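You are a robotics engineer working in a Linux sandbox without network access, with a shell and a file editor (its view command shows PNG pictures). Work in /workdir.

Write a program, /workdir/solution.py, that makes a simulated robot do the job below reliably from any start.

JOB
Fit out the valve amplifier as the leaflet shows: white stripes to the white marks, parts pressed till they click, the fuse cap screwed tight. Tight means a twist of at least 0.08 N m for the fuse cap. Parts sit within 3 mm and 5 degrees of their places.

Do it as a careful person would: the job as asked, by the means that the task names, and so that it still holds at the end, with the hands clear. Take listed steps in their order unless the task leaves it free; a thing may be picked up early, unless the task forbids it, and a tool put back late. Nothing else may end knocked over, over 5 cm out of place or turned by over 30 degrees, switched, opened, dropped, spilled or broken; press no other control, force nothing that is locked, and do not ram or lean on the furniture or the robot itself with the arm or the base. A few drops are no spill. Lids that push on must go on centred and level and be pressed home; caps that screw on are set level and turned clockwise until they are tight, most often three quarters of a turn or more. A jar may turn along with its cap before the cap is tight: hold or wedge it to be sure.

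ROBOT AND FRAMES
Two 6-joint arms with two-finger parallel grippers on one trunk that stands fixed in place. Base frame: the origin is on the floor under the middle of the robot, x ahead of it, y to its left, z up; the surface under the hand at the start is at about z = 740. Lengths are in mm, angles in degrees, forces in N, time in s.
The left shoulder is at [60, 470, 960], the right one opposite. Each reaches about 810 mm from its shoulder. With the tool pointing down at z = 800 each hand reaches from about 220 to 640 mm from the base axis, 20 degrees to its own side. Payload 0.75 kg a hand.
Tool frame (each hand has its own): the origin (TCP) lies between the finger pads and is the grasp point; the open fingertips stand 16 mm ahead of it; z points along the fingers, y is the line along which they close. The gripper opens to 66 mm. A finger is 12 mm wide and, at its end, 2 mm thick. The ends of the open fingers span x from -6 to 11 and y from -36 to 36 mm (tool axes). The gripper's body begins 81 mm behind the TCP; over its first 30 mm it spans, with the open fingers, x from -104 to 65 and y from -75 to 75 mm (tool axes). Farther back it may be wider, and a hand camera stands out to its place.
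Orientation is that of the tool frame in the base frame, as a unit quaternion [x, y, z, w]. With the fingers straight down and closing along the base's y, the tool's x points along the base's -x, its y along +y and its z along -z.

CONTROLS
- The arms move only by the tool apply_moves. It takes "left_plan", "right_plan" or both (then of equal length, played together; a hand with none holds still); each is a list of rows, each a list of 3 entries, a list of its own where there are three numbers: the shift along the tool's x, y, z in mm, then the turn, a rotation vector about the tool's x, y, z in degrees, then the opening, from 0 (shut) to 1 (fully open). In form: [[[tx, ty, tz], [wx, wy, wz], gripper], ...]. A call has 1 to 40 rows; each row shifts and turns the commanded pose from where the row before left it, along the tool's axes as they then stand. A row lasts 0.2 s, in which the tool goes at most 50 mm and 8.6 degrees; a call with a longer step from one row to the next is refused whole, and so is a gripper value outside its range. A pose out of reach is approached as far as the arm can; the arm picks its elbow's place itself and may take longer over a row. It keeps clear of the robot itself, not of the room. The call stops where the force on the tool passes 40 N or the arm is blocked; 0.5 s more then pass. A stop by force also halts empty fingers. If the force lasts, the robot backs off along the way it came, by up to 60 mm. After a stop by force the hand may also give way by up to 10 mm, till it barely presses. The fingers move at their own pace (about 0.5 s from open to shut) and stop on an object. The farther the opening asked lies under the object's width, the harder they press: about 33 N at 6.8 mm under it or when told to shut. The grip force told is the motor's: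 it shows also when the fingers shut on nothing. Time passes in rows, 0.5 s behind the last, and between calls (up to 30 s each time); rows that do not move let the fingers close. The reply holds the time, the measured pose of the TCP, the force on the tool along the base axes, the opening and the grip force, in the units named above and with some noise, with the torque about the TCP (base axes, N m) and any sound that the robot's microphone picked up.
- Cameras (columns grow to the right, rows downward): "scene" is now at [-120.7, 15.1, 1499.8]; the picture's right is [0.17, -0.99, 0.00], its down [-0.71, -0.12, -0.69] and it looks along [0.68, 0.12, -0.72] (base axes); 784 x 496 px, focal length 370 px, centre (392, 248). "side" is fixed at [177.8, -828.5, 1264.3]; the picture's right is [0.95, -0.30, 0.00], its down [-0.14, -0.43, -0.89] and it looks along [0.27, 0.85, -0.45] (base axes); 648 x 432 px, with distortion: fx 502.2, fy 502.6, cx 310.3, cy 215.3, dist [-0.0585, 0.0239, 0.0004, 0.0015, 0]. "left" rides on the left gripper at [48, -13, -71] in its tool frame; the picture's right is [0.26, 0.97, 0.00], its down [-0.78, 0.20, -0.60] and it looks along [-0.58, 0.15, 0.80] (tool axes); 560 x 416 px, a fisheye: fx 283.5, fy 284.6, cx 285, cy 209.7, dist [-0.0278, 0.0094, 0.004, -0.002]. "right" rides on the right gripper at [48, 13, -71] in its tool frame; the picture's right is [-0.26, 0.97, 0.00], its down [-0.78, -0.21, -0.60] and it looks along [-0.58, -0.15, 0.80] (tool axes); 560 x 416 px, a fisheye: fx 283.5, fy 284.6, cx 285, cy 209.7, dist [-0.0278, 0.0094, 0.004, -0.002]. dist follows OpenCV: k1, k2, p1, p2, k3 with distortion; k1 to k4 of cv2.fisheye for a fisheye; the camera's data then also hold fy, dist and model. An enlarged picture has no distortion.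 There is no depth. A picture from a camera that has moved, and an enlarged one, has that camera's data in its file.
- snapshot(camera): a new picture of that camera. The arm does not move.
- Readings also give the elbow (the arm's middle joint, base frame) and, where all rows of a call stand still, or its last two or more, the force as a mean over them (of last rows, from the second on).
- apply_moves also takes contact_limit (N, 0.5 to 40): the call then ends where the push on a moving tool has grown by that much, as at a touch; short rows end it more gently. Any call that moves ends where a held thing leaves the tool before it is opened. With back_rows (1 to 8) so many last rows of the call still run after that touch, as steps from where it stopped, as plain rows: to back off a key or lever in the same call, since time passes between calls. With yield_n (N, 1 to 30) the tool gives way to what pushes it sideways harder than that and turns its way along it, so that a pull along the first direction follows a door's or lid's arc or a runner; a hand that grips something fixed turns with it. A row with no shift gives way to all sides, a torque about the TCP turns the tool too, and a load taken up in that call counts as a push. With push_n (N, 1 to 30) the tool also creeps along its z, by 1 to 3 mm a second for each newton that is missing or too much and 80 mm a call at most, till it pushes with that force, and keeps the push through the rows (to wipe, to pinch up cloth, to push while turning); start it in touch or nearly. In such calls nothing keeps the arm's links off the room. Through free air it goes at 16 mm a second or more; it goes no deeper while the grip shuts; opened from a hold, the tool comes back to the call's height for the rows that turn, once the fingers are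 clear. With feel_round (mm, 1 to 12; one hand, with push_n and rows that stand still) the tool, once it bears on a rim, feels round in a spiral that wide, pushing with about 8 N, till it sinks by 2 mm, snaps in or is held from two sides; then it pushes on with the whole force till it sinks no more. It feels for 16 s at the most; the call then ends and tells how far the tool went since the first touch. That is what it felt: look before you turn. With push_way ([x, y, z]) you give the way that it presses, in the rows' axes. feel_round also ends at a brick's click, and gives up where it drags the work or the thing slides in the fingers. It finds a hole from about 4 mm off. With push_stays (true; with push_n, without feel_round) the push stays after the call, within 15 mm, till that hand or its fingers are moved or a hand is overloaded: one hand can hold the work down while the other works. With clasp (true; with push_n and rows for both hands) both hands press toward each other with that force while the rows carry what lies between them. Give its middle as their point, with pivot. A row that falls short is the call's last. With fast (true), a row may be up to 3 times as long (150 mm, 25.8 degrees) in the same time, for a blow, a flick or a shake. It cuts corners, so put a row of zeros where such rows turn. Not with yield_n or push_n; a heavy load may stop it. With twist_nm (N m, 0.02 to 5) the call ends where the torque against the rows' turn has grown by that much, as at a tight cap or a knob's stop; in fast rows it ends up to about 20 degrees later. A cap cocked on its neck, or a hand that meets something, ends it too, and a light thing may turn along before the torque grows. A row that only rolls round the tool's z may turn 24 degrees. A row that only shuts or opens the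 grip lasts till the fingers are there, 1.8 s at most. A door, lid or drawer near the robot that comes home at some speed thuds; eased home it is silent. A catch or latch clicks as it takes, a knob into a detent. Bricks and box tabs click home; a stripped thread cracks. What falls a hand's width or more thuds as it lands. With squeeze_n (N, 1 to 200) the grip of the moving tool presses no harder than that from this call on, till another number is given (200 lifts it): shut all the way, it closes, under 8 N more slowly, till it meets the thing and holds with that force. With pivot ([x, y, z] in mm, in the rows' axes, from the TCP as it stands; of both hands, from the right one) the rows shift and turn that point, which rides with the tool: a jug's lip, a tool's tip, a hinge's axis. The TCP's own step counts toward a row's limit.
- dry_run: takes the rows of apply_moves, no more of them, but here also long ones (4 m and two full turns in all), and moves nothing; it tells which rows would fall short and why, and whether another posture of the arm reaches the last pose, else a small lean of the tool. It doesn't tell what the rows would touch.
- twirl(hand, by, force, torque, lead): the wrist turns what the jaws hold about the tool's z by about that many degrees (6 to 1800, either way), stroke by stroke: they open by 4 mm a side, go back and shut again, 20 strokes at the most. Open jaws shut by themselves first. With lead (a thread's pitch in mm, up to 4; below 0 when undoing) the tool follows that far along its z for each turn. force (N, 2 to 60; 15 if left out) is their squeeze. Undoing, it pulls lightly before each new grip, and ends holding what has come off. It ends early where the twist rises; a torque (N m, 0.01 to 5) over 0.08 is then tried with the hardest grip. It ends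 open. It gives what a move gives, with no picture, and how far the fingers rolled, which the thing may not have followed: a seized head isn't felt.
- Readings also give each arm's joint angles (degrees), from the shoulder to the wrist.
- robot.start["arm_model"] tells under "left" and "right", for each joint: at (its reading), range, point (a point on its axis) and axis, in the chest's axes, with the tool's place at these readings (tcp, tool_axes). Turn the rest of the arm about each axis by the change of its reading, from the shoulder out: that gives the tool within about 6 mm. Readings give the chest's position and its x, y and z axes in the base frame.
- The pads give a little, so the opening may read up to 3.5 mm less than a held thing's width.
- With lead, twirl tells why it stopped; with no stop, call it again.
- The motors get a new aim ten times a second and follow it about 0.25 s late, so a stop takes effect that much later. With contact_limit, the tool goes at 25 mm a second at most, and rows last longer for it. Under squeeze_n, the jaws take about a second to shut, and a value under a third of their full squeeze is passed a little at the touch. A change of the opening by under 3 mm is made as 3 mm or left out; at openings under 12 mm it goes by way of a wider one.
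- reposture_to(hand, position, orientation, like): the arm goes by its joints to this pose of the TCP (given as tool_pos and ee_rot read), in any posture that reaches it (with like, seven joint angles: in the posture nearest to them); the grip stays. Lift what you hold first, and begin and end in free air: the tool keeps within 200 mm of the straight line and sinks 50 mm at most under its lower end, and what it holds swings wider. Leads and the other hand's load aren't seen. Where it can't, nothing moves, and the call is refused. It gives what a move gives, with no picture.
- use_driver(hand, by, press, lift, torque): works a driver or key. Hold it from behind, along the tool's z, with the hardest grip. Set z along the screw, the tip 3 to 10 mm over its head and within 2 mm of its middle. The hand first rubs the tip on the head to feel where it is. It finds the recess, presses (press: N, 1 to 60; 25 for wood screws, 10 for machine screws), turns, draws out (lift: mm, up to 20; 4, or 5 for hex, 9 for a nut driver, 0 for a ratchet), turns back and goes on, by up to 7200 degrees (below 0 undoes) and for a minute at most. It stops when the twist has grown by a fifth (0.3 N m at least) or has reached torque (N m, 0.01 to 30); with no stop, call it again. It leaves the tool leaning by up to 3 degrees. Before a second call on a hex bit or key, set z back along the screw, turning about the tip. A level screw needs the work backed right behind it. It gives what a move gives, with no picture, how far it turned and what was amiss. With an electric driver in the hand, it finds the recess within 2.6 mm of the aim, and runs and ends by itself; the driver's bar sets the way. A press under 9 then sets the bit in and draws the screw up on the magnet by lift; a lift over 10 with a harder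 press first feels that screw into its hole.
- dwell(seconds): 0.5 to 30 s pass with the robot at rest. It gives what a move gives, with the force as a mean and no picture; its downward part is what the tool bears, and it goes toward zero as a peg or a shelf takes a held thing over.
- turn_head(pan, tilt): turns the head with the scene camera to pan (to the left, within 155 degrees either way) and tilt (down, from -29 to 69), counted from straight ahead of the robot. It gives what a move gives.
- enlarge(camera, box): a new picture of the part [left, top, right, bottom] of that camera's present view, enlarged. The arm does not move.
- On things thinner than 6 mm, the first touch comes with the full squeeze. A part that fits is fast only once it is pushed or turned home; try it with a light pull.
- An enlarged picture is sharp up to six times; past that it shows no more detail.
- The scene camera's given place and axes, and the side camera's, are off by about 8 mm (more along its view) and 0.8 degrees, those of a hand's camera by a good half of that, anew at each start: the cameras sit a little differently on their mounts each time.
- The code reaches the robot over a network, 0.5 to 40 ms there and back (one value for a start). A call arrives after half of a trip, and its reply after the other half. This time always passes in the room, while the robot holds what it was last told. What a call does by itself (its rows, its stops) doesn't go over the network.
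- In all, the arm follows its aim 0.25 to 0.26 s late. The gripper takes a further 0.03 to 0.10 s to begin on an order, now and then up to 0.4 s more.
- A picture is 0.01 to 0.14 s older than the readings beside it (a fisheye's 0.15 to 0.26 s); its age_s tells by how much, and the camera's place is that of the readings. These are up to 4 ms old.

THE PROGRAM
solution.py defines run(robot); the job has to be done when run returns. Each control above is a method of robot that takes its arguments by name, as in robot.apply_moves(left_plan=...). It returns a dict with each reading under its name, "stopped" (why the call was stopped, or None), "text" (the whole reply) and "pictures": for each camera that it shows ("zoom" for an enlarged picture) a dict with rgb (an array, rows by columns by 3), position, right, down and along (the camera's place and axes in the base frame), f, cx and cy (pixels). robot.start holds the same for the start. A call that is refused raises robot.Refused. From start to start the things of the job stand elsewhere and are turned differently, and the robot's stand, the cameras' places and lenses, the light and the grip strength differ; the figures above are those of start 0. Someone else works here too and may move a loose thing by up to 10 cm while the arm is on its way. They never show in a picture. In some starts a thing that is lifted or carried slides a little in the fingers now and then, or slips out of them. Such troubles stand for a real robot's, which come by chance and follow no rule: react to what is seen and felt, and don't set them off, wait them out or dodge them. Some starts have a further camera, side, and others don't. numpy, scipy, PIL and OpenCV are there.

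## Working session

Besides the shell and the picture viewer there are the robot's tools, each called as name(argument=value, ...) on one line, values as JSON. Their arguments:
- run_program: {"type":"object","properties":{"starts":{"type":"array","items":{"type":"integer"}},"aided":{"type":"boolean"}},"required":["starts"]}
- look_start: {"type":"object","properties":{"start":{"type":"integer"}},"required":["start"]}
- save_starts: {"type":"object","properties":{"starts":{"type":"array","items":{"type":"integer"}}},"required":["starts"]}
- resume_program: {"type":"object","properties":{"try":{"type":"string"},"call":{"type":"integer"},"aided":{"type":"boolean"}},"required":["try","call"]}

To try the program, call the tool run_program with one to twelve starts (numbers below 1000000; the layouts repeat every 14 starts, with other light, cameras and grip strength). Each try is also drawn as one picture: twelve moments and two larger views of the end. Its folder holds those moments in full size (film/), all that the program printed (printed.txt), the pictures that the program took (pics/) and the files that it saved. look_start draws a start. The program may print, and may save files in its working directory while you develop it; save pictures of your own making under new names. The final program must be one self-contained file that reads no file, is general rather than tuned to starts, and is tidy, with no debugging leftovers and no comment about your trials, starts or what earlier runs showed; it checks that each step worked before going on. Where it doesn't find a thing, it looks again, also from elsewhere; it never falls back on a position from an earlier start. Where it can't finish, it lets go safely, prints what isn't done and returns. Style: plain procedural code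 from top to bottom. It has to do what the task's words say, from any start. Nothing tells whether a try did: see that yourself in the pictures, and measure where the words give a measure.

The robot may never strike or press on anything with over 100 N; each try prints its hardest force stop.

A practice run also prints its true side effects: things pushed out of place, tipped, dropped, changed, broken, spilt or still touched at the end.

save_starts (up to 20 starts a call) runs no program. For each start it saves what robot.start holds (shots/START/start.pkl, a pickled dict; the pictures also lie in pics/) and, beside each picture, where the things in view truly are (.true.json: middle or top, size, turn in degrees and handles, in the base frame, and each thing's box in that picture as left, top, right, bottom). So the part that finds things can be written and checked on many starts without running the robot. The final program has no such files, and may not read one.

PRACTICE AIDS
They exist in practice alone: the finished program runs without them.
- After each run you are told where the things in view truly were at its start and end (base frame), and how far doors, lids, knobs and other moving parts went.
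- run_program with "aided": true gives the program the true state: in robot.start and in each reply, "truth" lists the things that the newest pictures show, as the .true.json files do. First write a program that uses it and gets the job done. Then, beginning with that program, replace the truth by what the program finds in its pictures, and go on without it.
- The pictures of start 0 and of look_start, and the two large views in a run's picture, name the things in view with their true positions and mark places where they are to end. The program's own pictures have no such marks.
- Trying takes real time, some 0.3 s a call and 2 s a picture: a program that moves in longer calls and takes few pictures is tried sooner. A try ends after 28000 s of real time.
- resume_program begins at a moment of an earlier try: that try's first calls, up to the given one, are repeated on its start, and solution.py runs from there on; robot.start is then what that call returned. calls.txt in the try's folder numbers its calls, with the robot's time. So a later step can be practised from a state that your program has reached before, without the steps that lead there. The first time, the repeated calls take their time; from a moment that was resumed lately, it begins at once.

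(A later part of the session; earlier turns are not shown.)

```bash
cd /workdir; cat src/40_move.py src/45_look.py
```

```text
# ---------------------------------------------------------------------------------------------
# Moving. Joint angles and poses are true ones (readings plus the calibrated offsets); the
# motors' aims run ahead of them by what friction, sag and a wanted push take up.
# ---------------------------------------------------------------------------------------------
state, world = Record(), Record()


class Trouble(Exception):
    """A step did not work."""


def note(reply):
    """Keep what a reply tells about the arms."""
    state.reading = reply
    state.heard += "".join(line for line in reply["text"].splitlines() if line.startswith("heard"))
    for hand, arm in arms.items():
        q = np.delete(np.array(reply[hand + "_joint angles"], float), 2)
        miss = reply[hand + "_tool_pos"] - forward(hand, q)[:3, 3]
        slopes = np.radians(1000 * jacobian(hand, q)[:, :3])
        arm.motors = q + slopes @ np.linalg.solve(slopes.T @ slopes + 4 * np.eye(3), miss)
        arm.width = reply[hand + "_gripper_width"]
    return reply


def true_joints(hand, motors, offsets):
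    load = shoulder_load(hand, motors)
    return motors + offsets[:6] + [0, offsets[6] * (load - 6), 0, 0, 0, 0]


def joints(hand):
    return true_joints(hand, arms[hand].motors, arms[hand].offsets)


def tool(hand):
    return forward(hand, joints(hand))


def reset_aim(hand):
    """Set the motors' aim to where the arm stands."""
    arm = arms[hand]
    arm.aim, arm.way = forward(hand, arm.motors + lead(hand, arm.motors, 0)), np.zeros(6)
    try:
        note(state.robot.reposture_to(hand=hand, position=arm.aim[:3, 3].tolist(),
                                      orientation=Rotation.from_matrix(arm.aim[:3, :3]).as_quat().tolist(),
                                      like=np.insert(arm.motors, 2, 0).tolist()))
    except state.robot.Refused:
        arm.aim = forward(hand, arm.motors)


def rows_to(arm, aim):
    """Rows from the arm's present aim to a new one, rounded as the robot rounds them."""
    start, rows = arm.aim, []
    step = inv(start) @ aim
    count = int(max(norm(step[:3, 3]) / 49, norm(turn_of(step)) / 8.5)) + 1
    for i in range(count):
        step = inv(arm.aim) @ between(start, aim, (i + 1) / count)
        slide, turn = np.round(step[:3, 3], 1), np.round(turn_of(step), 2)
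        arm.aim = arm.aim @ turned(turn, slide)
        rows.append([slide.tolist(), turn.tolist(), arm.opening / OPENING])
    return rows


def rows_along(hand, path, pushes=None):
    """Rows that take the joints along the path; pushes (rows of N m) are for the motors to add."""
    arm, rows = arms[hand], []
    last = joints(hand)
    for i, q in enumerate(path):
        arm.way = np.where(np.abs(q - last) > 0.02, np.sign(q - last), arm.way)
        motors = 2 * q - true_joints(hand, q, arm.offsets)
        motors += lead(hand, motors, arm.way) + arm.trim[(arm.way > 0).astype(int), range(6)]
        if pushes is not None:
            motors += pushes[i] / STIFFNESS
        rows += rows_to(arm, forward(hand, np.clip(motors, LOWEST + [1, 1, 1, 1, -9, 1], HIGHEST - 0.5)))
        last = q
    return rows


def play(plans, rest=1, **options):
    """Send the hands' rows, with so many rows of rest behind them; tell whether they ended at a twist."""
    length = max(len(rows) for rows in plans.values()) + rest
    for hand, rows in plans.items():
        rows += [[[0, 0, 0], [0, 0, 0], arms[hand].opening / OPENING]] * (length - len(rows))
    for first in range(0, length, 40):
        reply = note(state.robot.apply_moves(**{hand + "_plan": rows[first:first + 40]
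                                                for hand, rows in plans.items()}, **options))
        for hand in plans:
            if reply["stopped"] or f"{hand} hand out of reach" in reply["text"]:
                reset_aim(hand)
        if reply["stopped"]:
            if "torque grew" in reply["stopped"]:
                return True
            raise Trouble(f"a move was stopped ({reply['stopped']})")
    return False


def follow(paths, rest=1):
    """Move through free air along the hands' paths, and learn from where the joints come to rest."""
    before = {hand: joints(hand) for hand in paths}
    play({hand: rows_along(hand, path) for hand, path in paths.items()}, rest)
    for hand, path in paths.items():
        arm, short = arms[hand], path[-1] - joints(hand)
        moved = np.abs(path[-1] - before[hand]) > 0.03
        if rest and np.abs(short).max() < 2.5:
            arm.trim *= 1 if np.abs(path[-1] - before[hand]).max() < 15 else 0.6
            arm.trim[(arm.way > 0).astype(int), range(6)] += 0.5 * short * moved
            arm.trim = np.clip(arm.trim, -0.8, 0.8)


def paced(hand, corners, speed=40., spin=7.5):
    """Joint angles, one a row, along straight pieces in joint space, easing off at the end."""
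    fine = np.vstack([np.linspace(a, b, int(np.abs(b - a).max() / 3) + 2)[:-1]
                      for a, b in zip(corners, corners[1:])] + [corners[-1]])
    poses = [forward(hand, q) for q in fine]
    steps = [inv(a) @ b for a, b in zip(poses, poses[1:])]
    rows = np.cumsum([0] + [max(norm(s[:3, 3]) / speed, norm(turn_of(s)) / spin, 1e-6) for s in steps])
    marks = np.linspace(0, rows[-1], int(rows[-1]) + 2)[1:]
    if rows[-1] > 2:
        marks = np.r_[0.4, np.linspace(0.4, rows[-1] - 0.3, int(rows[-1]) + 1)[1:], rows[-1]]
    return np.column_stack([np.interp(marks, rows, fine[:, j]) for j in range(6)])


def line(hand, A, B, step):
    """Joint angles along the straight way of the tool from A to B."""
    count = int(max(norm(B[:3, 3] - A[:3, 3]) / step, norm(turn_of(inv(A) @ B)) / 6)) + 1
    path = posture(hand, np.array([between(A, B, (i + 1) / count) for i in range(count)]), 0.5)
    if np.isnan(path).any() or np.abs(np.diff(path, axis=0)).max(initial=0) > 60:
        raise Trouble("a place is out of reach")
    return path


def straight(hand, T, step=12., rest=1):
    """Move the tool straight to T, by so many millimetres a row."""
    follow({hand: line(hand, tool(hand), T, step)}, rest)


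def settle_at(hand, T, point=(0, 0, 0), within=0.8, tries=5):
    """Correct the tool's pose till a point of it is that near its place (its height matters less)."""
    for _ in range(tries):
        now = tool(hand)
        if norm((carry(now, point) - carry(T, point)) * [1, 1, 0.5]) < within and norm(turn_of(inv(now) @ T)) < 1:
            break
        straight(hand, T)


def grip(hand, opening, squeeze=200):
    arms[hand].opening = float(np.clip(opening, 0, OPENING))
    play({hand: []}, 1, squeeze_n=squeeze)
    return arms[hand].width


# ---------------------------------------------------------------------------------------------
# Looking, and calibrating the arms and cameras on the chassis and the fingers
# ---------------------------------------------------------------------------------------------
def told_pose(picture):
    u, _, vt = np.linalg.svd(np.column_stack([picture["right"], picture["down"], picture["along"]]))
    return frame(picture["position"], u @ vt)


def camera_pose(camera):
    return state.head if camera == "scene" else tool(camera) @ arms[camera].mount


def hand_solids(hand, T, width):
    return placed(T, PALM[hand] + finger_solids(width))


def look(camera, points):
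    """An enlarged picture that takes in the points."""
    lens = state.lenses[camera]
    q = carry(inv(camera_pose(camera)), points)
    if camera == "scene":
        flat = q[:, :2] / np.maximum(q[:, 2:], 1)
    else:
        off_axis = np.arctan2(norm(q[:, :2], axis=1), q[:, 2])[:, None]
        flat = unit(q[:, :2]) * off_axis * (1 + lens["dist"][0] * off_axis ** 2)
    size = np.array(lens["rgb"].shape[1::-1])
    pixels = np.clip(flat * lens["f"] + [lens["cx"], lens["cy"]], 0, size)
    shape = size if camera == "scene" else np.array([400, 400])
    half = shape / 2 * np.clip((np.ptp(pixels, axis=0) / shape).max(), 1 / 6, 1)
    middle = np.clip((pixels.min(0) + pixels.max(0)) / 2, half, size - half)
    box = np.round(np.r_[middle - half, middle + half]).astype(int).tolist()
    picture = state.robot.enlarge(camera=camera, box=box)["pictures"]["zoom"]
    view = view_of({**picture, "rgb": np.float32(picture["rgb"] * state.gains[camera])}, camera_pose(camera))
    for hand, arm in arms.items():
        solids = hand_solids(hand, tool(hand), arm.width)
        view.covers += solids[-4:] if hand == camera else solids + forearm_solids(hand, joints(hand))
    return view


def forearm_solids(hand, q):
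    frames = links(hand, q)
    return placed(frames[2] @ ry(90), [FOREARM_SOLID]) + placed(frames[1], [UPPER_ARM_SOLID])


FOREARM_SOLID, UPPER_ARM_SOLID = drum(38, -30, FOREARM + 30), drum(45, 0, UPPER_ARM)


def ball(centre, radius):
    return centre + radius * np.vstack([np.eye(3), -np.eye(3)])


def camera_sighting(view, outline, T, slide, swing, tries):
    """The camera's pose in the frame of a known thing that is about at T, with weights for it."""
    scale = np.array([slide] * 3 + [swing] * 3)
    found = fit([view], outline, T, freedom(view.camera, scale[:3], scale[3:]), tries)
    again = fit([view], outline, found.pose, freedom(view.camera, 3 * scale[:3], 3 * scale[3:]), 0)
    doubt = again.spread * np.outer(3 * scale, 3 * scale) + np.diag([0.3] * 3 + [0.08] * 3) ** 2
    return Record(camera=inv(again.pose) @ view.camera, score=again.score, support=again.support,
                  weights=np.linalg.cholesky(np.linalg.inv(doubt)).T)


def table_colour(view, chassis):
    """The colour of the bare table in a view of the chassis: a grey half as bright as the sockets' white tops."""
    tops = carry(chassis, np.vstack([ring_points(r - 3, h, 12, (x, y)) for x, y, r, h, _ in SOCKETS]))
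    white = np.percentile(sample(view.rgb, project(view, tops)), 70, axis=0)
    shades = view.rgb[::6, ::6].reshape(-1, 3) / white + 0.001
    greys = shades[(shades.max(1) < 1.3 * shades.min(1)) & (np.abs(shades[:, 1] - 0.52) < 0.17)]
    return 0.52 * white * np.median(np.vstack([greys / greys[:, 1:2], np.ones(3)]), 0)


def solve_calibration():
    """The joints' offsets, the cameras' mounts and the chassis' place that agree best with the sightings."""
    spread = np.r_[np.tile([1.2, 1, 1, 3, 2.5, 2.5, 0.06, 3.5, 3.5, 6, 0.45, 0.45, 0.45], 2), 30, 30, 5]

    def unpack(x):
        x = x * spread
        mounts = {hand: MOUNT[hand] @ turned(x[13 * i + 10:13 * i + 13], x[13 * i + 7:13 * i + 10])
                  for i, hand in enumerate(HANDS)}
        return dict(zip(HANDS, (x[:7], x[13:20]))), mounts, state.first_chassis @ turned([0, 0, x[28]], [*x[26:28], 0])

    def misfit(x):
        offsets, mounts, chassis = unpack(x)
        rows = [x]
        for hand, motors, seen in state.sightings:
            camera = mounts[hand]
            if motors is not None:
                camera = inv(chassis) @ forward(hand, true_joints(hand, motors, offsets[hand])) @ camera
            miss = inv(seen.camera) @ camera
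            rows.append(seen.weights @ np.r_[miss[:3, 3], turn_of(miss)])
        return np.concatenate(rows)

    result = least_squares(misfit, state.calibration, loss="soft_l1", f_scale=2, ftol=1e-4)
    state.calibration = result.x
    offsets, mounts, world.chassis = unpack(result.x)
    for hand, arm in arms.items():
        arm.offsets, arm.mount = offsets[hand], mounts[hand]
    return norm(result.fun[len(spread):].reshape(-1, 6), axis=1)
```

```bash
cd /workdir; cat src/50_find.py src/55_room.py
```

```text
# ---------------------------------------------------------------------------------------------
# Finding the parts
# ---------------------------------------------------------------------------------------------
def plan_view(views, low, high, scale=4 / 3):
    """Pictures taken from one place, joined and redrawn as a camera there sees the table that looks
    straight down; low and high are the corners (x, y) and scale the pixels to a millimetre."""
    eye = views[0].camera[:3, 3]
    size = np.round((np.array(high) - low) * scale).astype(int)
    picture = {"f": scale * (eye[2] - LYING), "cx": (eye[0] - low[0]) * scale, "cy": (high[1] - eye[1]) * scale}
    grid = np.stack(np.meshgrid(low[0] + (np.arange(size[0]) + 0.5) / scale,
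                                high[1] - (np.arange(size[1]) + 0.5) / scale, [LYING]), -1)[:, :, 0]
    total, weights = np.zeros(grid.shape, np.float32), np.zeros(grid.shape[:2], np.float32)
    for view in views:
        pixels = project(view, grid)
        weight = np.clip(np.minimum(pixels, view.size - pixels).min(-1) / 20, 1e-4, 1)
        total += sample(view.raw, pixels) * weight[..., None]
        weights += weight
    plan = view_of({**picture, "rgb": total / weights[..., None]}, frame(eye) @ rx(180))
    plan.free = (weights > 0.05).astype(np.float32)
    cover_up(plan, views[0].covers)
    return plan


def cover_up(plan, solids):
    """Leave the solids' places in a plan view, with their edges, out of the search."""
    for solid in solids:
        if (solid.points[:, 2] < plan.camera[2, 3] - 20).all():
            corners = cv2.convexHull(np.round(project(plan, solid.points)).astype(np.int32))
            cv2.fillConvexPoly(plan.free, corners, 0)
            cv2.polylines(plan.free, [corners], True, 0, 4)


def soft(value, zero, one):
    return np.clip((value - zero) / (one - zero), 0, 1)


def disc(radius):
    return cv2.getStructuringElement(cv2.MORPH_ELLIPSE, (2 * radius + 1, 2 * radius + 1))


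def colours(view):
    """For each colour that the parts have, how much (0 to 1) each pixel is of it."""
    if "colours" not in view.maps:
        r, g, b = np.log(view.rgb + 8).transpose(2, 0, 1)
        light = view.rgb.mean(2) / TABLE_GREY
        green, blue = soft(g - np.maximum(r, b), 0.06, 0.17), soft(b - np.maximum(r, g), 0.25, 0.5)
        plain = soft(np.maximum(np.maximum(r, g), b) - np.minimum(np.minimum(r, g), b), 0.45, 0.28)
        grey = plain * (1 - green)
        smooth = cv2.GaussianBlur(g, (0, 0), 2)
        shaded = soft(np.hypot(*np.gradient(smooth)), 0.002, 0.007)
        view.maps["colours"] = {
            "blue": blue, "yellow": soft(np.minimum(r, g) - b, 0.6, 0.9) * soft(r - g, 0.55, 0.4),
            "rust": soft(r - g, 0.35, 0.6) * soft(g - b, 0, 0.18), "dark": soft(light, 0.68, 0.45) * grey,
            "grey": grey * soft(light, 0.4, 0.6), "glass": plain * soft(light, 1, 0.8) * soft(light, 0.25, 0.4),
            "shaded": cv2.blur(shaded, (5, 5)), "pale": grey * soft(light, 1.2, 1.45), "green": green}
    return view.maps["colours"]


def paint_points(kind, T, eye):
    """For each of the part's colours, points in its middle that should show it."""
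    across = unit(np.cross(T[:3, 2], eye - T[:3, 3]))
    return [(colour, np.array([T[:3, 3] + z * T[:3, 2] + s * half * across
                               for z in np.linspace(z0, z1, 5) for s in (-1, 0, 1)]))
            for colour, z0, z1, half in kind.paint]


def paint_score(plan, kind, T):
    score = 1
    for colour, points in paint_points(kind, T, plan.camera[:3, 3]):
        pixels = project(plan, points)
        seen = inside(plan, pixels) * sample(plan.free, pixels)
        score *= 0.1 + 0.9 * (sample(colours(plan)[colour], pixels) @ seen) / max(seen.sum(), 5)
    return score ** (1 / len(kind.paint))


def resting(kind, stance, x, y, yaw):
    """The pose of a part whose middle is over x, y."""
    if stance == "lying":
        return shift(x, y, MAT + 0.95 * kind.radius) @ rz(yaw) @ ry(90) @ shift(z=-kind.height / 2)
    return shift(x, y, MAT + 1.15 * kind.pins) @ rz(yaw)


def slid_sum(layers, cells, weights, rows, columns, border):
    """The weighted sum of the layers' values at the cells, for every shift in rows and columns."""
    total = np.zeros((len(rows), len(columns)), np.float32)
    for layer, (i, j), weight in zip(layers, np.clip(cells, -border, border) + border, weights):
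        total += weight * layer[rows[0] + j:rows[-1] + 1 + j, columns[0] + i:columns[-1] + 1 + i]
    return total


def rough_places(plan, kind, stance, count, cell=4, border=60):
    """The likeliest poses of a part in a plan view, by sliding its outline and colours over it."""
    eye = plan.camera[:3, 3]
    shrink = lambda image: np.pad(cv2.blur(image, (cell, cell))[cell // 2::cell, cell // 2::cell], border)
    free = shrink(plan.free)
    edges = np.pad(edge_maps(plan, cell), [(0, 0)] + [(border - 1, border - 1)] * 2) * free + 0.1 * (1 - free)
    paints = {colour: shrink(colours(plan)[colour] * plan.free) for colour, *_ in kind.paint}
    height, width = np.array(edges.shape[1:]) - 2 * border
    blocks = lambda n: np.array_split(np.arange(n), int(n * cell / max(0.22 * plan.f, 55)) + 1)
    yaws = range(0, 360, 10) if stance == "lying" else range(0, 180, 10) if kind is COVER else [0]
    score = np.zeros((len(yaws), height, width), np.float32)
    whole = Record(**{**vars(plan), "free": None, "size": plan.size + 2000, "centre": plan.centre + 1000})
    level = carry(resting(kind, stance, 0, 0, 0), Z * kind.height / 2)[2]
    for rows, columns in itertools.product(blocks(height), blocks(width)):
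        pixel = np.array([columns.mean(), rows.mean()]) * cell + cell // 2
        around = np.s_[rows[0] + border - 15:rows[-1] + border + 15, columns[0] + border - 15:columns[-1] + border + 15]
        if any((layer[around] > 0.4).sum() < 3 for layer in paints.values()):
            continue
        for k, yaw in enumerate(yaws):
            T = resting(kind, stance, *on_level(plan, pixel, level)[:2], yaw)
            to_cells = lambda pixels: np.round((pixels - pixel) / cell).astype(int)
            traced = trace(whole, kind.outline, T, np.zeros((1, 6)))
            edge = slid_sum([edges[i] for i in edge_layers(traced)], to_cells(traced.pixels - 1000),
                            traced.weight / traced.weight.sum(), rows, columns, border)
            for colour, points in paint_points(kind, T, eye):
                edge = edge * (0.1 + slid_sum([paints[colour]] * 15, to_cells(project(plan, points)), [0.06] * 15,
                                              rows, columns, border)) ** (1 / len(kind.paint))
            score[k, rows[0]:rows[-1] + 1, columns[0]:columns[-1] + 1] = edge
    places = []
    for _ in range(count):
        k, j, i = np.unravel_index(score.argmax(), score.shape)
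        if score[k, j, i] > 0.02:
            x, y, _ = on_level(plan, np.array([i, j]) * cell + cell // 2, level)
            places.append(resting(kind, stance, x, y, yaws[k]))
        score[np.arange(k - 3, k + 4) % len(yaws), max(j - 4, 0):j + 5, max(i - 4, 0):i + 5] = -1
    return places


def middle_of(kind, T):
    return carry(T, Z * kind.height / 2)


def leeway(kind, stance, T, slide, rise, swing=7):
    """How a part at rest may differ from the pose T."""
    middle = middle_of(kind, T)
    if stance == "lying":
        return freedom(frame(middle) @ rz(heading(T[:3, 2])), (slide, slide, rise), (0, 6, swing))
    lean = 5 if kind.pins else 1 if kind is FUSE else 0
    return freedom(frame(middle), (slide, slide, rise), (lean, lean, swing * (kind is COVER)))


def floor_under(point):
    return MAT if any((np.abs(carry(inv(T), point)[:2]) < (160, 140)).all() for T in world.trays) else TABLE


def matched(view, kind, stance, T, tries=0, slide=4, rise=None):
    """The part as it fits a view near T, with scores of 0 to 1 for its edges alone and with its colours."""
    found = fit([view], kind.outline, T, leeway(kind, stance, T, slide, rise or 1.2 + 1.3 * (stance == "lying")), tries)
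    whole = kind.outline(carry(inv(found.pose), view.camera[:3, 3]))[:, 9].sum()
    edges = min(found.score, found.support / (0.6 * whole))
    return Record(kind=kind, stance=stance, pose=found.pose, edges=edges, score=edges * paint_score(view, kind, found.pose))


def on_its_floor(plan, kind, T):
    """The pose T, which is meant for a mat, moved along the line of sight to what the part rests on."""
    ray = middle_of(kind, T) - plan.camera[:3, 3]
    return shift(*ray * (floor_under(middle_of(kind, T)) - MAT) / ray[2]) @ T


def solids_of(part):
    return placed(part.pose, part.kind.solids)


def overlaps(part, others):
    axis = carry(part.pose, np.outer(np.linspace(0.15, 0.85, 6) * part.kind.height, Z))
    return any(depth_outside(solids_of(other)[0], axis).min() < 0.3 * part.kind.radius for other in others)


def candidates(plan, kind, count):
    """Parts of a kind that the plan view may show, the likeliest first."""
    found = []
    for stance in ("lying", "standing") if kind in LONG else ("standing",):
        places = [on_its_floor(plan, kind, T) for T in rough_places(plan, kind, stance, count)]
        if stance == "standing" and kind.pins:
            places = [T for T in places if norm(world.stands[0][:, :2] - T[:2, 3], axis=1).min() < 25]
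        if kind is FUSE:
            places = [resting(kind, stance, *world.stands[1][0, :2], 0)]
        quick = sorted([(matched(plan, kind, stance, T), T) for T in places], key=lambda pair: -pair[0].score)
        found += [part for part, _ in quick]
        found += [matched(plan, kind, stance, T, 4) for part, T in quick[:count // 2] if part.score > 0.1]
    return sorted(found, key=lambda part: -part.score)


def largest_patch(mask):
    """The pixels of the largest patch in a mask."""
    count, labels, sizes, _ = cv2.connectedComponentsWithStats(mask.astype(np.uint8))
    if count < 2:
        raise Trouble("a thing is not in view")
    return np.argwhere(labels == 1 + sizes[1:, 4].argmax())[:, ::-1]


def find_trays(plan):
    """The two trays and their ring stands."""
    mat = cv2.morphologyEx((colours(plan)["green"] > 0.5).astype(np.uint8), cv2.MORPH_OPEN, disc(9))
    mat = cv2.morphologyEx(mat, cv2.MORPH_CLOSE, disc(16))
    left = np.arange(len(mat))[:, None] < project(plan, world.chassis[:3, 3])[1]
    trays = []
    for half, stands, former in ((left, STANDS, world.trays[:1]), (~left, FUSE_STAND, world.trays[1:])):
        (x, y), _, turn = cv2.minAreaRect(on_level(plan, largest_patch(mat * half)[::7], MAT)[:, :2].astype(np.float32))
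        edges = tray_edges(stands)
        guesses = [shift(x, y, MAT) @ rz(turn + quarter) for quarter in (0, 90, 180, 270)] + former
        found = [fit([plan], lambda eye: edges, T, freedom(T, (6, 6, 0), (0, 0, 2))) for T in guesses]
        trays.append(max(found, key=lambda f: f.support).pose)
    world.trays, world.stands, world.tray_solids = trays, [], []
    for T, stands in zip(trays, (STANDS, FUSE_STAND)):
        world.stands.append(carry(T, [(x, y, 0) for x, y, *_ in stands]))
        solids = placed(T, TRAY_SOLIDS + [drum(r, 0, h, (x, y)) for x, y, r, _, h in stands])
        world.tray_solids += solids
        cover_up(plan, solids[1:5] + solids[5:] * (stands is STANDS))


def find_parts(plan, wanted):
    """The loose parts (so many of each kind) in a plan view."""
    parts = []
    for kind in SEARCH_ORDER:
        own = []
        for part in candidates(plan, kind, 6 + 3 * wanted.count(kind)) if kind in wanted else []:
            taken = parts + own + [other for other in world.refuted if other.kind is kind]
            if len(own) < wanted.count(kind) and part.score > 0.2 and not overlaps(part, taken):
                own.append(part)
        cover_up(plan, [solids_of(part)[0] for part in own])
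        parts += own
    return parts


# ---------------------------------------------------------------------------------------------
# Keeping clear. What is on the table is a map of heights, also kept grown by several margins.
# ---------------------------------------------------------------------------------------------
MAP_CORNER, MAP_SIZE = np.array([100, -700]), np.array([850, 1450])
MARGINS = (0, 1, 2, 3, 5, 8, 12, 20)
PALM_POINTS = {hand: np.vstack([skin(hull(s.points + 5 * np.sign(s.points - s.middle)), 20) for s in PALM[hand]])
               for hand in HANDS}
FINGER_POINTS = np.array([(x, y, z) for z in (16.5, 13, 9, 4, -2, -9, -17, -26, -36, -48, -60)
                          for sizes in [[np.interp(-z, -FINGER[:, 0], column) for column in FINGER.T]]
                          for x in np.linspace(*sizes[1:3], 3) for y in sizes[3:]])
HOME = {hand: posture(hand, shift(270, -SIDE[hand] * 500, 1030) @ rz(SIDE[hand] * 10) @ DOWN) for hand in HANDS}


def chassis_solids():
    return placed(world.chassis, CHASSIS_SOLIDS + [solid for part in world.fitted for solid in solids_of(part)])


def map_room(*left_out):
    """Draw the maps of heights anew, without some loose parts."""
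    top = np.full(MAP_SIZE, TABLE, np.float32)
    loose = [solid for part in world.loose if part not in left_out for solid in solids_of(part)]
    for solid in chassis_solids() + world.tray_solids + world.backdrop + loose:
        low, high = (np.clip(corner[:2] - MAP_CORNER + extra, 0, MAP_SIZE).astype(int)
                     for corner, extra in ((solid.points.min(0), 0), (solid.points.max(0), 2)))
        x, y = (np.arange(low[i], high[i]) + MAP_CORNER[i] for i in (0, 1))
        a, b, c, d = solid.planes.T
        c = np.where(np.abs(c) < 1e-6, 1e-6, c)
        levels = -(x[:, None, None] * a + y[:, None] * b + d) / c
        above, below = levels[..., c > 0].min(-1), levels[..., c < 0].max(-1)
        patch = top[low[0]:high[0], low[1]:high[1]]
        patch[:] = np.maximum(patch, np.where(above >= below, above, 0))
    world.heights = [top]
    for margin in range(1, MARGINS[-1] + 1):
        top = cv2.dilate(top, disc(1) if margin % 2 else np.ones((3, 3), np.uint8)) + np.float32(0.4)
        world.heights += [top] if margin in MARGINS else []


def clearance(points):
    """For each set of points, the widest margin that it keeps, or minus how deep it sinks in."""
    cells = np.clip(np.round(points[..., :2] - MAP_CORNER).astype(int), 0, MAP_SIZE - 1)
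    cells, z = cells[..., 0] * MAP_SIZE[1] + cells[..., 1], points[..., 2]
    room = np.minimum((z - world.heights[0].ravel()[cells]).min(-1), 0)
    for margin, heights in zip(MARGINS[1:], world.heights[1:]):
        free = room >= 0
        room[free] = np.where((z[free] > heights.ravel()[cells[free]]).all(-1), margin, room[free])
    return room


def crowding(room):
    """The cost of so small a clearance."""
    return np.interp(room, [-12, -4, 0, 1, 2, 3, 5, 8], [60, 16, 5, 3, 1.8, 1, 0.3, 0])


def hand_points(hand, width):
    finger = FINGER_POINTS + [0, width / 2, 0]
    return np.vstack([finger, finger * [1, -1, 1], PALM_POINTS[hand]])


def arm_points(hand, q, width, load=None):
    """Points of the hand, of what it holds and round the forearm."""
    frames = links(hand, q)
    held = [carry(frames[-1] @ load.pose, load.kind.points)] if load else []
    return np.vstack([carry(frames[-1], hand_points(hand, width)), *held, carry(frames[2] @ ry(90), FOREARM_POINTS)])


FOREARM_POINTS = np.vstack([ring_points(42, z, 8) for z in range(0, 340, 30)])


def arm_solids(hand, q, width, load=None):
    T = forward(hand, q)
    return hand_solids(hand, T, width) + forearm_solids(hand, q) + (placed(T, solids_of(load)) if load else [])


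def way_is_free(hand, corners, width, load, others):
    """Whether the arm keeps clear of the table's things, the trunk and some other solids along the way."""
    path = np.vstack([corners[0], paced(hand, corners, 20, 5)])
    points = np.array([arm_points(hand, q, width, load) for q in path])
    travelled = np.r_[0, np.cumsum(norm(np.diff(points[:, :len(FINGER_POINTS)], axis=0), axis=2).max(1))]
    away = np.array([travelled, travelled[-1] - travelled])
    for kept, wanted in ((clearance(points), 20), (gap(points[:, ::2], others), 35)):
        if (kept < np.minimum((kept[[0, -1], None] + 0.1 * away - 4).min(0), wanted)).any():
            return False
    ahead = points[:, :-len(FOREARM_POINTS), 0].min(1)
    return ahead.min() > min(60, ahead[0] - 5, ahead[-1] - 5)


def raised(hand, q, height):
    """The posture with the tool so much higher, and nearer to the shoulder if need be."""
    T = shift(z=height) @ forward(hand, q)
    inward = unit((SHOULDER[hand] - T[:3, 3]) * [1, 1, 0])
    found = posture(hand, np.array([shift(*inward * d) @ T for d in range(0, 100, 10)]))
    return next((p for p in found if np.abs(p - q).max() < 70), q)


def travel(hand, goal, rest=1):
    """Take the arm to a posture by a free way."""
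    if np.isnan(goal).any():
        raise Trouble("a place is out of reach")
    start, arm, other = joints(hand), arms[hand], arms[OTHER[hand]]
    others = arm_solids(OTHER[hand], joints(OTHER[hand]), other.width, other.load)
    ways = [[raised(hand, start, a), raised(hand, goal, b)] for a, b in
            ((0, 0), (50, 0), (0, 50), (60, 60), (120, 50), (50, 120), (130, 130), (200, 200))]
    ways += [[raised(hand, start, a), HOME[hand], raised(hand, goal, a)] for a in (0, 70, 150)]
    chance = np.random.default_rng(0)
    for height in np.tile([0, 70, 140], 25):
        via = (start + goal) / 2 + chance.normal(size=6) * [25, 20, 20, 35, 20, 50]
        via = np.clip(via, LOWEST + [9, 9, 30, 9, 14, 9], HIGHEST - 9)
        ways.append([raised(hand, start, height), via, raised(hand, goal, height)])
    for way in ways:
        if way_is_free(hand, [start, *way, goal], arm.width, arm.load, others):
            return follow({hand: paced(hand, [start, *way, goal])}, rest)
    raise Trouble("there is no free way for the arm")


def park(*hands):
    for hand in hands:
        if np.abs(joints(hand) - HOME[hand]).max() > 5:
            travel(hand, HOME[hand])


def withdraw(hand, height=40):
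    """Take the hand straight up, or else back, as far as it reaches."""
    T = tool(hand)
    for goal in (shift(z=height) @ T, shift(z=height / 2) @ T @ shift(z=-height / 2), T @ shift(z=-height)):
        if np.abs(posture(hand, goal, 1) - joints(hand)).max() < 50:
            return straight(hand, goal, 10, 0)
```

```bash
cd /workdir; cat src/60_plan.py src/65_start.py
```

```text
# ---------------------------------------------------------------------------------------------
# Choosing grasps. A grasp is the tool's pose in a part's frame, with the pads on the part's axis
# at some height, tilted from "straight down the axis" about the line along which they close.
# ---------------------------------------------------------------------------------------------
# For each kind: the height of the grasp that fits it, those that leave room for that grasp, and others.
GRIPS = {LARGE: (62, (36, 30, 11), (44, 53, 62)), BROWN: (57, (32, 27, 11), (41, 50, 60)),
         SMALL: (45, (18, 13, 8), (25, 33, 42)), CAPACITOR: (47, (20, 13), (28, 37, 46)),
         SCREEN: (62, (38, 33, 43), (22, 54)), GREY_KNOB: (12.5,), BLACK_KNOB: (12.5,), CAP: (15,), COVER: (40,),
         FUSE: (31,)}
SPINS = {COVER: (0, 180), **{kind: range(0, 360, 30) for kind in (CAPACITOR, SCREEN, CAP, FUSE)}}


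def width_at(kind, height):
    return 2 * np.interp(height, *np.array(kind.profile).T[::-1])


def grasps(heights, tilts, turns, depths=(8,)):
    """Rows of height, tilt, turn and depth (of the part's axis along the tool's z), and their poses."""
    poses = (np.array([shift(z=h) for h in heights])[:, None, None, None]
             @ np.array([rz(turn) for turn in turns])[:, None]
             @ np.array([ry(tilt) @ DOWN for tilt in tilts])[:, None, None]
             @ np.array([shift(-PAD[0], 0, -depth) for depth in depths]))
    return np.array(list(itertools.product(heights, tilts, turns, depths)), float), poses.reshape(-1, 4, 4)


def pose_costs(hand, poses, width, ways):
    """The cost of working at each of the tool's poses, which it comes to and leaves by the ways (shifts)."""
    q = posture(hand, poses)
    cost = strain(q)
    for way in ways:
        far = posture(hand, way(poses), 2)
        cost[~(np.abs(far - q).max(-1) < 60)] = np.inf
    able = np.isfinite(cost)
    if able.any():
        cost[able] += crowding(clearance(carry(poses[able], hand_points(hand, width))))
    return cost


def best_pose(hand, poses, extra, width, ways):
    """The index and the cost of the cheapest of the poses, each of which costs so much extra."""
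    least = extra + strain(posture(hand, poses))
    order, best = np.argsort(least)[:(least < 40).sum()], (0, np.inf)
    for first in range(0, len(order), 400):
        batch = order[first:first + 400]
        if least[batch[0]] >= best[1]:
            break
        cost = extra[batch] + pose_costs(hand, poses[batch], width, ways)
        best = min(best, (batch[cost.argmin()], cost.min()), key=lambda pair: pair[1])
    return best


def lifted(height):
    return lambda poses: shift(z=height) @ poses


def backed(distance):
    return lambda poses: poses @ shift(z=-distance)


def seat_costs(hand, job, holds):
    """The cost of fitting a job's part with each of the grasps."""
    width = width_at(job.kind, GRIPS[job.kind][0]) + 7
    tilt = atan2(holds[:, 2, 0], -holds[:, 2, 2])
    cost = pose_costs(hand, world.chassis @ job.pose @ holds, width, [lifted(job.rims[0] + 25)])
    return cost + (tilt / 18) ** 2 + np.maximum(tilt, 0) / 10 + np.where(np.abs(tilt) > 56, np.inf, 0)


def seat_grasps(hand, job):
    """The grasps with which a hand can fit a job's part, and their costs, cheapest first."""
    _, holds = grasps([GRIPS[job.kind][0]], range(-48, 49, 6), (90, 270) if job.kind is COVER else range(0, 360, 15))
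    cost = seat_costs(hand, job, holds)
    order = np.argsort(cost)[:(cost < 15).sum()]
    return holds[order], cost[order]


def spun(kind, holds):
    """For each grasp, all that are as good as it on a part that looks the same when turned."""
    return np.array([rz(spin) for spin in SPINS.get(kind, [0])]) @ holds[:, None]


def cheapest(options):
    return min((option for option in options if option.cost < 40), key=lambda option: option.cost, default=None)


def pick_options(hand, part, holds, extra, width, aside=0, **more):
    """The best of the grasps (which cost so much extra and lie so far aside) with the fingers opened more and less."""
    poses, options = part.pose @ holds, []
    extra = extra + np.nan_to_num(np.abs(posture(hand, poses) - joints(hand)).max(-1)) / 250
    for room in (12, 7) if len(holds) else ():
        opening = min(width + room, OPENING)
        tight = np.interp(room / 2 - np.abs(aside), (-2.5, 0.5, 3.5, 6), (7, 2.5, 0.7, 0))
        i, cost = best_pose(hand, poses, extra + tight, opening, [backed(25), lifted(30)])
        options.append(Record(hand=hand, part=part, hold=holds[i], cost=cost, opening=opening, width=width, **more))
    return options


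def leaning(kind, holds, cost):
    """The grasps, and for the cover, which tips into line as the fingers shut, those that lean sideways."""
    leans = np.array([0, -6, 6, -12, 12] if kind is COVER else [0])
    tips = np.array([shift(*PAD) @ rx(lean) @ shift(*-PAD) for lean in leans])
    return (holds[:, None] @ tips).reshape(-1, 4, 4), (cost[:, None] + np.abs(leans) / 3).ravel()


def picks_to_fit(hand, part, seats):
    """Picks of a standing part with the grasps (and their costs) by which the hand can fit it."""
    holds, cost = spun(part.kind, seats[0][:80]), seats[1][:80]
    holds, cost = leaning(part.kind, holds.reshape(-1, 4, 4), np.repeat(cost, holds.shape[1]))
    return pick_options(hand, part, holds, cost, width_at(part.kind, GRIPS[part.kind][0]), fits=True)


def picks_to_move(hand, part):
    """Picks of any part that is only to be set down elsewhere."""
    if part.kind in LONG:
        return picks_across(hand, part, 0)
    height = GRIPS[part.kind][0]
    rows, holds = grasps([height], range(-48, 49, 6), (90, 270) if part.kind is COVER else range(0, 360, 15))
    holds, cost = leaning(part.kind, holds, ((rows[:, 1] + 24) / 18) ** 2)
    return pick_options(hand, part, holds, cost, width_at(part.kind, height), fits=False)


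def picks_across(hand, part, again=7):
    """Picks of a long part across its body; again: the cost of one that leaves the other hand no room at its top."""
    up, lying = heading(part.pose[2, :3]), part.stance == "lying"
    tilts = [s * tilt for tilt in range(40, 141, 10) for s in (-1, 1)]
    turns = [up + side + flip for side in range(-51, 52, 3) for flip in (0, 180)] if lying else range(0, 360, 20)
    asides = np.array([0, -3, 3, -6, 6] if lying else [0])
    nudges = np.array([rz(up) @ shift(y=aside) @ rz(-up) for aside in asides])
    _, low, high = GRIPS[part.kind]
    options = []
    for rank, height in enumerate(low + high):
        rows, holds = grasps([height], tilts, turns, (6, 10, 13))
        poses = part.pose @ holds
        tilt, slope = np.abs(rows[:, 1]), 90 - acos(np.abs(poses[:, 2, 1]))
        passable = (height in low) & (tilt > 75) & ((tilt < 105) | (part.kind is not SCREEN))
        extra = (((tilt - 95) / 35) ** 2 + (slope / 22) ** 2 + np.interp(rows[:, 3], (6, 10, 13), (0, 0.4, 2))
                 + again * ~passable + 0.3 * rank)
        able = (poses[:, 2, 2] < -0.3) & np.isfinite(strain(posture(hand, poses, 0)))
        options += pick_options(hand, part, (nudges[:, None] @ holds[able]).reshape(-1, 4, 4),
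                                np.tile(extra[able], len(asides)), width_at(part.kind, height),
                                np.repeat(asides, able.sum()), fits=False)
    return options


def best_pick(parts, choose, *left_out):
    """The cheapest way to pick up one of the parts; choose(hand, part) tells the ways there are."""
    options = []
    for part in parts:
        map_room(part, *left_out)
        options += [option for hand in HANDS for option in choose(hand, part)]
    map_room()
    return cheapest(options)


def best_push(hand, part, way):
    """The pose from which shut fingertips best push a lying part sideways by a shift, and its cost."""
    middle, radius = middle_of(part.kind, part.pose), width_at(part.kind, part.kind.height / 2) / 2
    rows = np.array(list(itertools.product((0, 15, 30), range(0, 60, 10), range(0, 360, 30), (-20, 0, 20))))
    poses = np.array([aimed(hand, middle - (radius * cos(rise) + 3) * unit(way) + radius * sin(rise) * Z, *lean)
                      for rise, *lean in rows]) @ shift(*-TIP)
    map_room(part)
    later = pose_costs(hand, shift(*way) @ poses, 0, [lifted(30)])
    later += 3 * crowding(clearance(carry(shift(*way + 3 * Z) @ part.pose, part.kind.points)[None]))
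    map_room()
    i, cost = best_pose(hand, poses, later / 2 + rows[:, 0] / 30, 0, [lifted(25), backed(25)])
    return poses[i], cost


def free_rests(kind, keep_off):
    """Poses in which a part can rest on the table or a mat with room round it."""
    edges = np.vstack([carry(T, TRAY_SOLIDS[0].points) for T in world.trays])[:, 1]
    places = np.array([shift(x, y, floor_under((x, y, 0))) for x in range(290, 640, 25)
                       for y in np.arange(edges.min() + 50, edges.max() - 50, 25)])
    stance = shift(z=kind.radius) @ ry(90) @ shift(z=-kind.height / 2) if kind in LONG else np.eye(4)
    rests = (places[:, None] @ np.array([rz(yaw) @ stance for yaw in range(0, 360, 30)])).reshape(-1, 4, 4)
    ground = carry(rests, kind.points[::2])
    ground[..., 2] = np.repeat(places[:, 2, 3], 12)[:, None] + 10
    free = clearance(ground) >= 20
    for solid in keep_off:
        free[free] = gap(ground[free], [solid]) > 15
    return rests[free]


def best_rest(hand, job, keep_off):
    """Where the hand had best set its load down: if for a job, where a hand can pick it up and fit it."""
    load = arms[hand].load
    rests = free_rests(load.kind, keep_off)
    extra = norm(rests[:, :2, 3] - tool(hand)[:2, 3], axis=1) / 200
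    if load.kind in LONG:
        on_table = rests[:, 2, 3] < TABLE + load.kind.radius + 1
        extra += 4 * on_table + np.maximum(norm(rests[:, :2, 3] - SHOULDER[hand][:2], axis=1) - 500, 0) / 30
        slants = np.array([0, 20, 35, 50])        # held by its top, it is let down foot first
        tips = [shift(load.kind.radius, 0, -load.kind.pins / 2) @ ry(-slant) @ shift(-load.kind.radius, 0, load.kind.pins / 2)
                @ rz(spin - heading(load.pose[2, :3])) for slant in slants for spin in (0, 180)]
        rests, extra = (rests[:, None] @ tips).reshape(-1, 4, 4), (extra[:, None] + np.repeat(slants, 2) / 5).ravel()
    elif job:
        later = np.full(len(rests), np.inf)
        for taker in HANDS:
            holds, costs = seat_grasps(taker, job)
            spare = grasps(GRIPS[job.kind], range(-48, 1, 6), [90])[1]      # to move it once more
            holds, costs = np.vstack([holds, spare]), np.r_[costs, np.full(len(spare), costs.min(initial=50) + 12)]
            for i in np.unique(holds[:, 2, 0].round(2), return_index=True)[1]:
                cost = pose_costs(taker, rests @ holds[i], min(load.width + 12, OPENING), [backed(25), lifted(30)])
                later = np.minimum(later, cost + costs[i])
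        extra += np.minimum(later, 25)
    i, cost = best_pose(hand, rests @ inv(load.pose), extra, min(load.width + 12, OPENING), [lifted(30)])
    if cost > 40:
        raise Trouble(f"there is no place for the {load.kind.name}")
    return rests[i]


ORIENTATIONS = np.array([frame((0, 0, 0), R) for R in Rotation.random(1500, random_state=1).as_matrix()])


def hands_apart(giver, relative, way_in, opening):
    """The least gap between the hands while one comes to a pose in the other's frame and the other backs off."""
    width = arms[giver].width
    taker = hand_points(OTHER[giver], opening)
    coming = np.array([shift(*way_in * d) @ relative for d in (0, 20, 45)])
    staying = np.array([shift(z=d) @ relative for d in (0, 20, 45)])
    return min(gap(carry(coming, taker), hand_solids(giver, np.eye(4), width)).min(),
               gap(carry(staying, taker), hand_solids(giver, np.eye(4), width + 12)).min())


def meeting(giver, relative, way_in, target):
    """The best pose of the giver's tool for a handover after which the other arm goes to a posture."""
    taker, load = OTHER[giver], arms[giver].load
    middle = middle_of(load.kind, load.pose)
    places = np.array([shift(x, y, z) for x in (330, 420) for y in (-60, 40, 140) for z in (1010, 1090)])
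    poses = (places[:, None] @ ORIENTATIONS @ shift(*-middle)).reshape(-1, 4, 4)
    poses = poses[np.isfinite(strain(posture(giver, poses)))]
    cost, close, apart = 0, {}, {}
    for hand, here, off, near in ((giver, poses, poses @ shift(z=-60), joints(giver)),
                                  (taker, poses @ relative, poses @ shift(*way_in * 55) @ relative, target)):
        q, far = close[hand], apart[hand] = posture(hand, here), posture(hand, off)
        cost = cost + strain(q) + strain(far) + np.nan_to_num((np.abs(q - near) + 3 * np.abs(q - far)).max(-1)) / 120
    for i in np.argsort(cost)[:min(25, (cost < 12).sum())]:
        points = {hand: arm_points(hand, close[hand][i], OPENING, arms[hand].load) for hand in HANDS}
        solids = {hand: arm_solids(hand, close[hand][i], OPENING) + placed(poses[i], solids_of(load)) for hand in HANDS}
        if all(clearance(points[hand][None] - 25 * Z)[0] >= 20 and points[hand][:, 0].min() > 60
               and gap(points[hand], forearm_solids(OTHER[hand], close[OTHER[hand]][i])) > 30
               and way_is_free(hand, [apart[hand][i], HOME[hand]], OPENING, None, solids[OTHER[hand]]) for hand in HANDS):
            return poses[i], cost[i]
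    return None, np.inf


def plan_handover(giver, job):
    """The best way to pass the held part into a grasp with which the other hand can fit it."""
    taker, load = OTHER[giver], arms[giver].load
    width = width_at(job.kind, GRIPS[job.kind][0])
    opening, way_in, options, tried = min(width + 14, OPENING), load.pose[:3, 2], [], []
    for hold, seat_cost in zip(*seat_grasps(taker, job)):
        if options and (len(options) > 7 or seat_cost > cheapest(options).cost - 1):
            break
        if any(np.allclose(hold, variant) for variant in tried):
            continue
        variants = spun(job.kind, hold[None])[0]
        rooms = np.array([hands_apart(giver, load.pose @ variant, way_in, opening) for variant in variants])
        tried += list(variants)
        for i in np.argsort(-rooms)[:min(3, (rooms > 1.5).sum())]:
            pose, cost = meeting(giver, load.pose @ variants[i], way_in, posture(taker, world.chassis @ job.pose @ hold))
            if pose is not None:
                options.append(Record(pose=pose, hold=variants[i], opening=opening, width=width,
                                      cost=seat_cost + cost + crowding(rooms[i])))
    return cheapest(options)


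# ---------------------------------------------------------------------------------------------
# Getting the lie of the land
# ---------------------------------------------------------------------------------------------
FOOTPRINT = np.array([(x, y, 0) for x in (-152, 152) for y in (-100, 100)], float)


def begin(robot):
    state.robot, state.heard, state.lenses = robot, "", robot.start["pictures"]
    world.fitted, world.loose, world.refuted, world.trays = [], [], [], []
    for hand in HANDS:
        arms[hand] = Record(offsets=np.zeros(7), mount=MOUNT[hand], trim=np.zeros((2, 6)), opening=OPENING, load=None)
    note(robot.start)
    for hand in HANDS:
        reset_aim(hand)
    follow({hand: paced(hand, [joints(hand), HOME[hand]]) for hand in HANDS})
    note(robot.turn_head(pan=2, tilt=47))
    state.head = told_pose(robot.snapshot(camera="scene")["pictures"]["scene"])


def way_to_go(T, goal):
    return norm(carry(goal, FOOTPRINT) - carry(T, FOOTPRINT), axis=1).max()


def chassis_view(camera, T, points=FOOTPRINT * 1.15):
    view = look(camera, carry(T, points))
    view.covers += [solid for part in world.fitted for solid in placed(T, solids_of(part))]
    return view


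def find_chassis():
    """Find the chassis anywhere on the table with the scene camera."""
    view = look("scene", np.array([(x, y, DECK) for x in (230, 760) for y in (-170, 280)]))
    r, g, b = view.rgb.transpose(2, 0, 1)
    red = ((r > 1.7 * g) & (r > 1.7 * b) & (r > 60) & (g < 1.35 * b + 8)).astype(np.uint8)
    red = cv2.morphologyEx(cv2.morphologyEx(red, cv2.MORPH_OPEN, disc(1)), cv2.MORPH_CLOSE, disc(4))
    (x, y), _, turn = cv2.minAreaRect(on_level(view, largest_patch(red), DECK)[:, :2].astype(np.float32))
    view, found = look("scene", ball(np.array([x + 15, y, DECK]), 210)[[0, 1, 3, 4]]), []
    covers = view.covers
    for T in [shift(x + 15, y, DECK) @ rz(turn + quarter) for quarter in (0, 90, 180, 270)]:
        view.covers = covers + [solid for part in world.fitted for solid in placed(T, solids_of(part))]
        found.append(fit([view], chassis_outline, T, freedom(T, (10, 10, 0), (0, 0, 2)), 4, 2))
    best = max(found, key=lambda f: f.support)
    if best.score < 0.3:
        raise Trouble("the chassis is not in view")
    world.chassis = best.pose
    return view


def check_chassis():
    """Look where the chassis is now; tell by how much it has moved."""
    before = world.chassis
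    found = fit([chassis_view("scene", before)], chassis_outline, before, freedom(before, (6, 6, 0), (0, 0, 2)), 4)
    world.chassis = found.pose
    if found.score < 0.4:
        park(*HANDS)
        find_chassis()
    return way_to_go(before, world.chassis)


def aimed(hand, point, tilt, roll, side):
    """The tool's pose at a point, leaning away from the shoulder."""
    return shift(*point) @ rz(heading(point - SHOULDER[hand])) @ ry(-tilt) @ rx(side) @ DOWN @ rz(roll)


def calibrate():
    """Find the joints' offsets and the cameras' places and colour casts from pictures of the fingers and the chassis."""
    state.gains, greys = dict.fromkeys(("scene", *HANDS), 1), {}
    first = camera_sighting(find_chassis(), chassis_outline, world.chassis, 8, 0.7, 4)
    state.first_chassis, state.sightings, state.calibration = world.chassis, [], np.zeros(29)
    for hand in HANDS:
        for opening in (30, OPENING):
            edges = finger_edges(grip(hand, opening))
            view = look(hand, carry(tool(hand), [(10, -48, 16), (10, 48, 16), (-20, 0, -20), (22, 0, 16)]))
            view.covers = []
            state.sightings.append((hand, None, camera_sighting(view, lambda eye: edges, tool(hand), 4.5, 0.4, 8)))
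            solve_calibration()
        for tilt, roll, side, far in ((25, 0, 0, 170), (25, 130, 0, 190), (50, 20, 25, 190), (15, -130, 0, 190),
                                      (40, -30, -30, 150)):
            T = aimed(hand, world.chassis[:3, 3] - [30, SIDE[hand] * 30, 0], tilt, roll, side) @ shift(-25, 0, -far)
            inward = unit(SHOULDER[hand] - T[:3, 3]) * [1, 1, 0]
            postures = posture(hand, np.array([shift(*inward * d) @ T for d in range(0, 300, 10)]))
            for q in postures[postures[:, 4] > 10][:1]:
                follow({hand: paced(hand, [joints(hand), q])}, 2)
                view = chassis_view(hand, world.chassis)
                seen = camera_sighting(view, chassis_outline, world.chassis, 8, 2.5, 6)
                if seen.score > 0.45:
                    state.sightings.append((hand, arms[hand].motors, seen))
                    greys.setdefault(hand, []).append(table_colour(view, view.camera @ inv(seen.camera)))
                misfits = solve_calibration()
        follow({hand: paced(hand, [joints(hand), HOME[hand]])})
    view = chassis_view("scene", world.chassis)
    seen = camera_sighting(view, chassis_outline, world.chassis, 8, 0.7, 4)
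    if seen.score < 0.4 or way_to_go(inv(first.camera), inv(seen.camera)) > 5 or len(misfits) < 11:
        raise Trouble("the chassis did not stay in view")
    state.head, greys["scene"] = world.chassis @ seen.camera, [table_colour(view, view.camera @ inv(seen.camera))]
    state.gains = {camera: TABLE_GREY / np.median(colours_seen, 0) for camera, colours_seen in greys.items()}


def wanted_kinds():
    kinds = [job.kind for job in JOBS if job not in world.fitted]
    for arm in arms.values():
        if arm.load:
            kinds.remove(arm.load.kind)
    return kinds


def survey():
    """Look the whole table over for the trays, the leaflet and the parts that are still to be fitted."""
    park(*HANDS)
    tiles = [look("scene", np.array([(x, y, LYING) for x in xs for y in ys]))
             for xs in ((240, 540), (510, 830)) for ys in ((200, 570), (-130, 240), (-470, -90))]
    tiles[0].covers += chassis_solids()
    plan = plan_view(tiles, (220, -520), (860, 620))
    find_trays(plan)
    pale = cv2.erode(cv2.morphologyEx(colours(plan)["pale"], cv2.MORPH_CLOSE, disc(2)), disc(4))
    paper = on_level(plan, largest_patch(pale > 0.5)[::5], TABLE)
    world.backdrop = []
    if paper[:, 0].min() > 680:
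        world.backdrop = [hull(np.vstack([paper, paper + [150, 0, 0], paper + [150, 0, 300], paper + [60, 0, 300]]) - 6 * X)]
        cover_up(plan, [hull(np.vstack([paper, paper + Z]) + 15 * X)])
    world.loose = find_parts(plan, wanted_kinds())
    map_room()


def search(kind):
    """Look for a part that the scene camera does not show with the hands' cameras, patch by patch."""
    side = 1 if kind.pins or kind is SCREEN else -1
    patches = [(x, side * y) for y in (230, 430, 0, -230, -430) for x in (620, 380)]
    for x, y in patches:
        hand = "left" if y > 0 else "right"
        spots = np.array([aimed(hand, np.array([x, y, LYING]), tilt, roll, 0) @ shift(-25, 0, -250)
                          for tilt in range(0, 60, 10) for roll in (0, 180)])
        spots = np.array([along(C[:3, 3], [x, y, LYING] - C[:3, 3], C[:3, 0]) for C in spots @ arms[hand].mount])
        postures = posture(hand, spots @ inv(arms[hand].mount))
        cost = strain(postures) + (spots[:, 2, 2] + 1) * 10
        if not np.isfinite(cost.min()):
            continue
        park(OTHER[hand])
        travel(hand, postures[cost.argmin()], 2)
        view = look(hand, ball(np.array([x, y, LYING]), 170)[[0, 1, 3, 4]])
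        view.covers += chassis_solids() + [solids_of(part)[0] for part in world.loose]
        world.loose += find_parts(plan_view([view], (x - 180, y - 170), (x + 180, y + 170)), [kind])
        if any(part.kind is kind for part in world.loose):
            return map_room()
    world.refuted = []
    raise Trouble(f"the {kind.name} is not to be seen")
```

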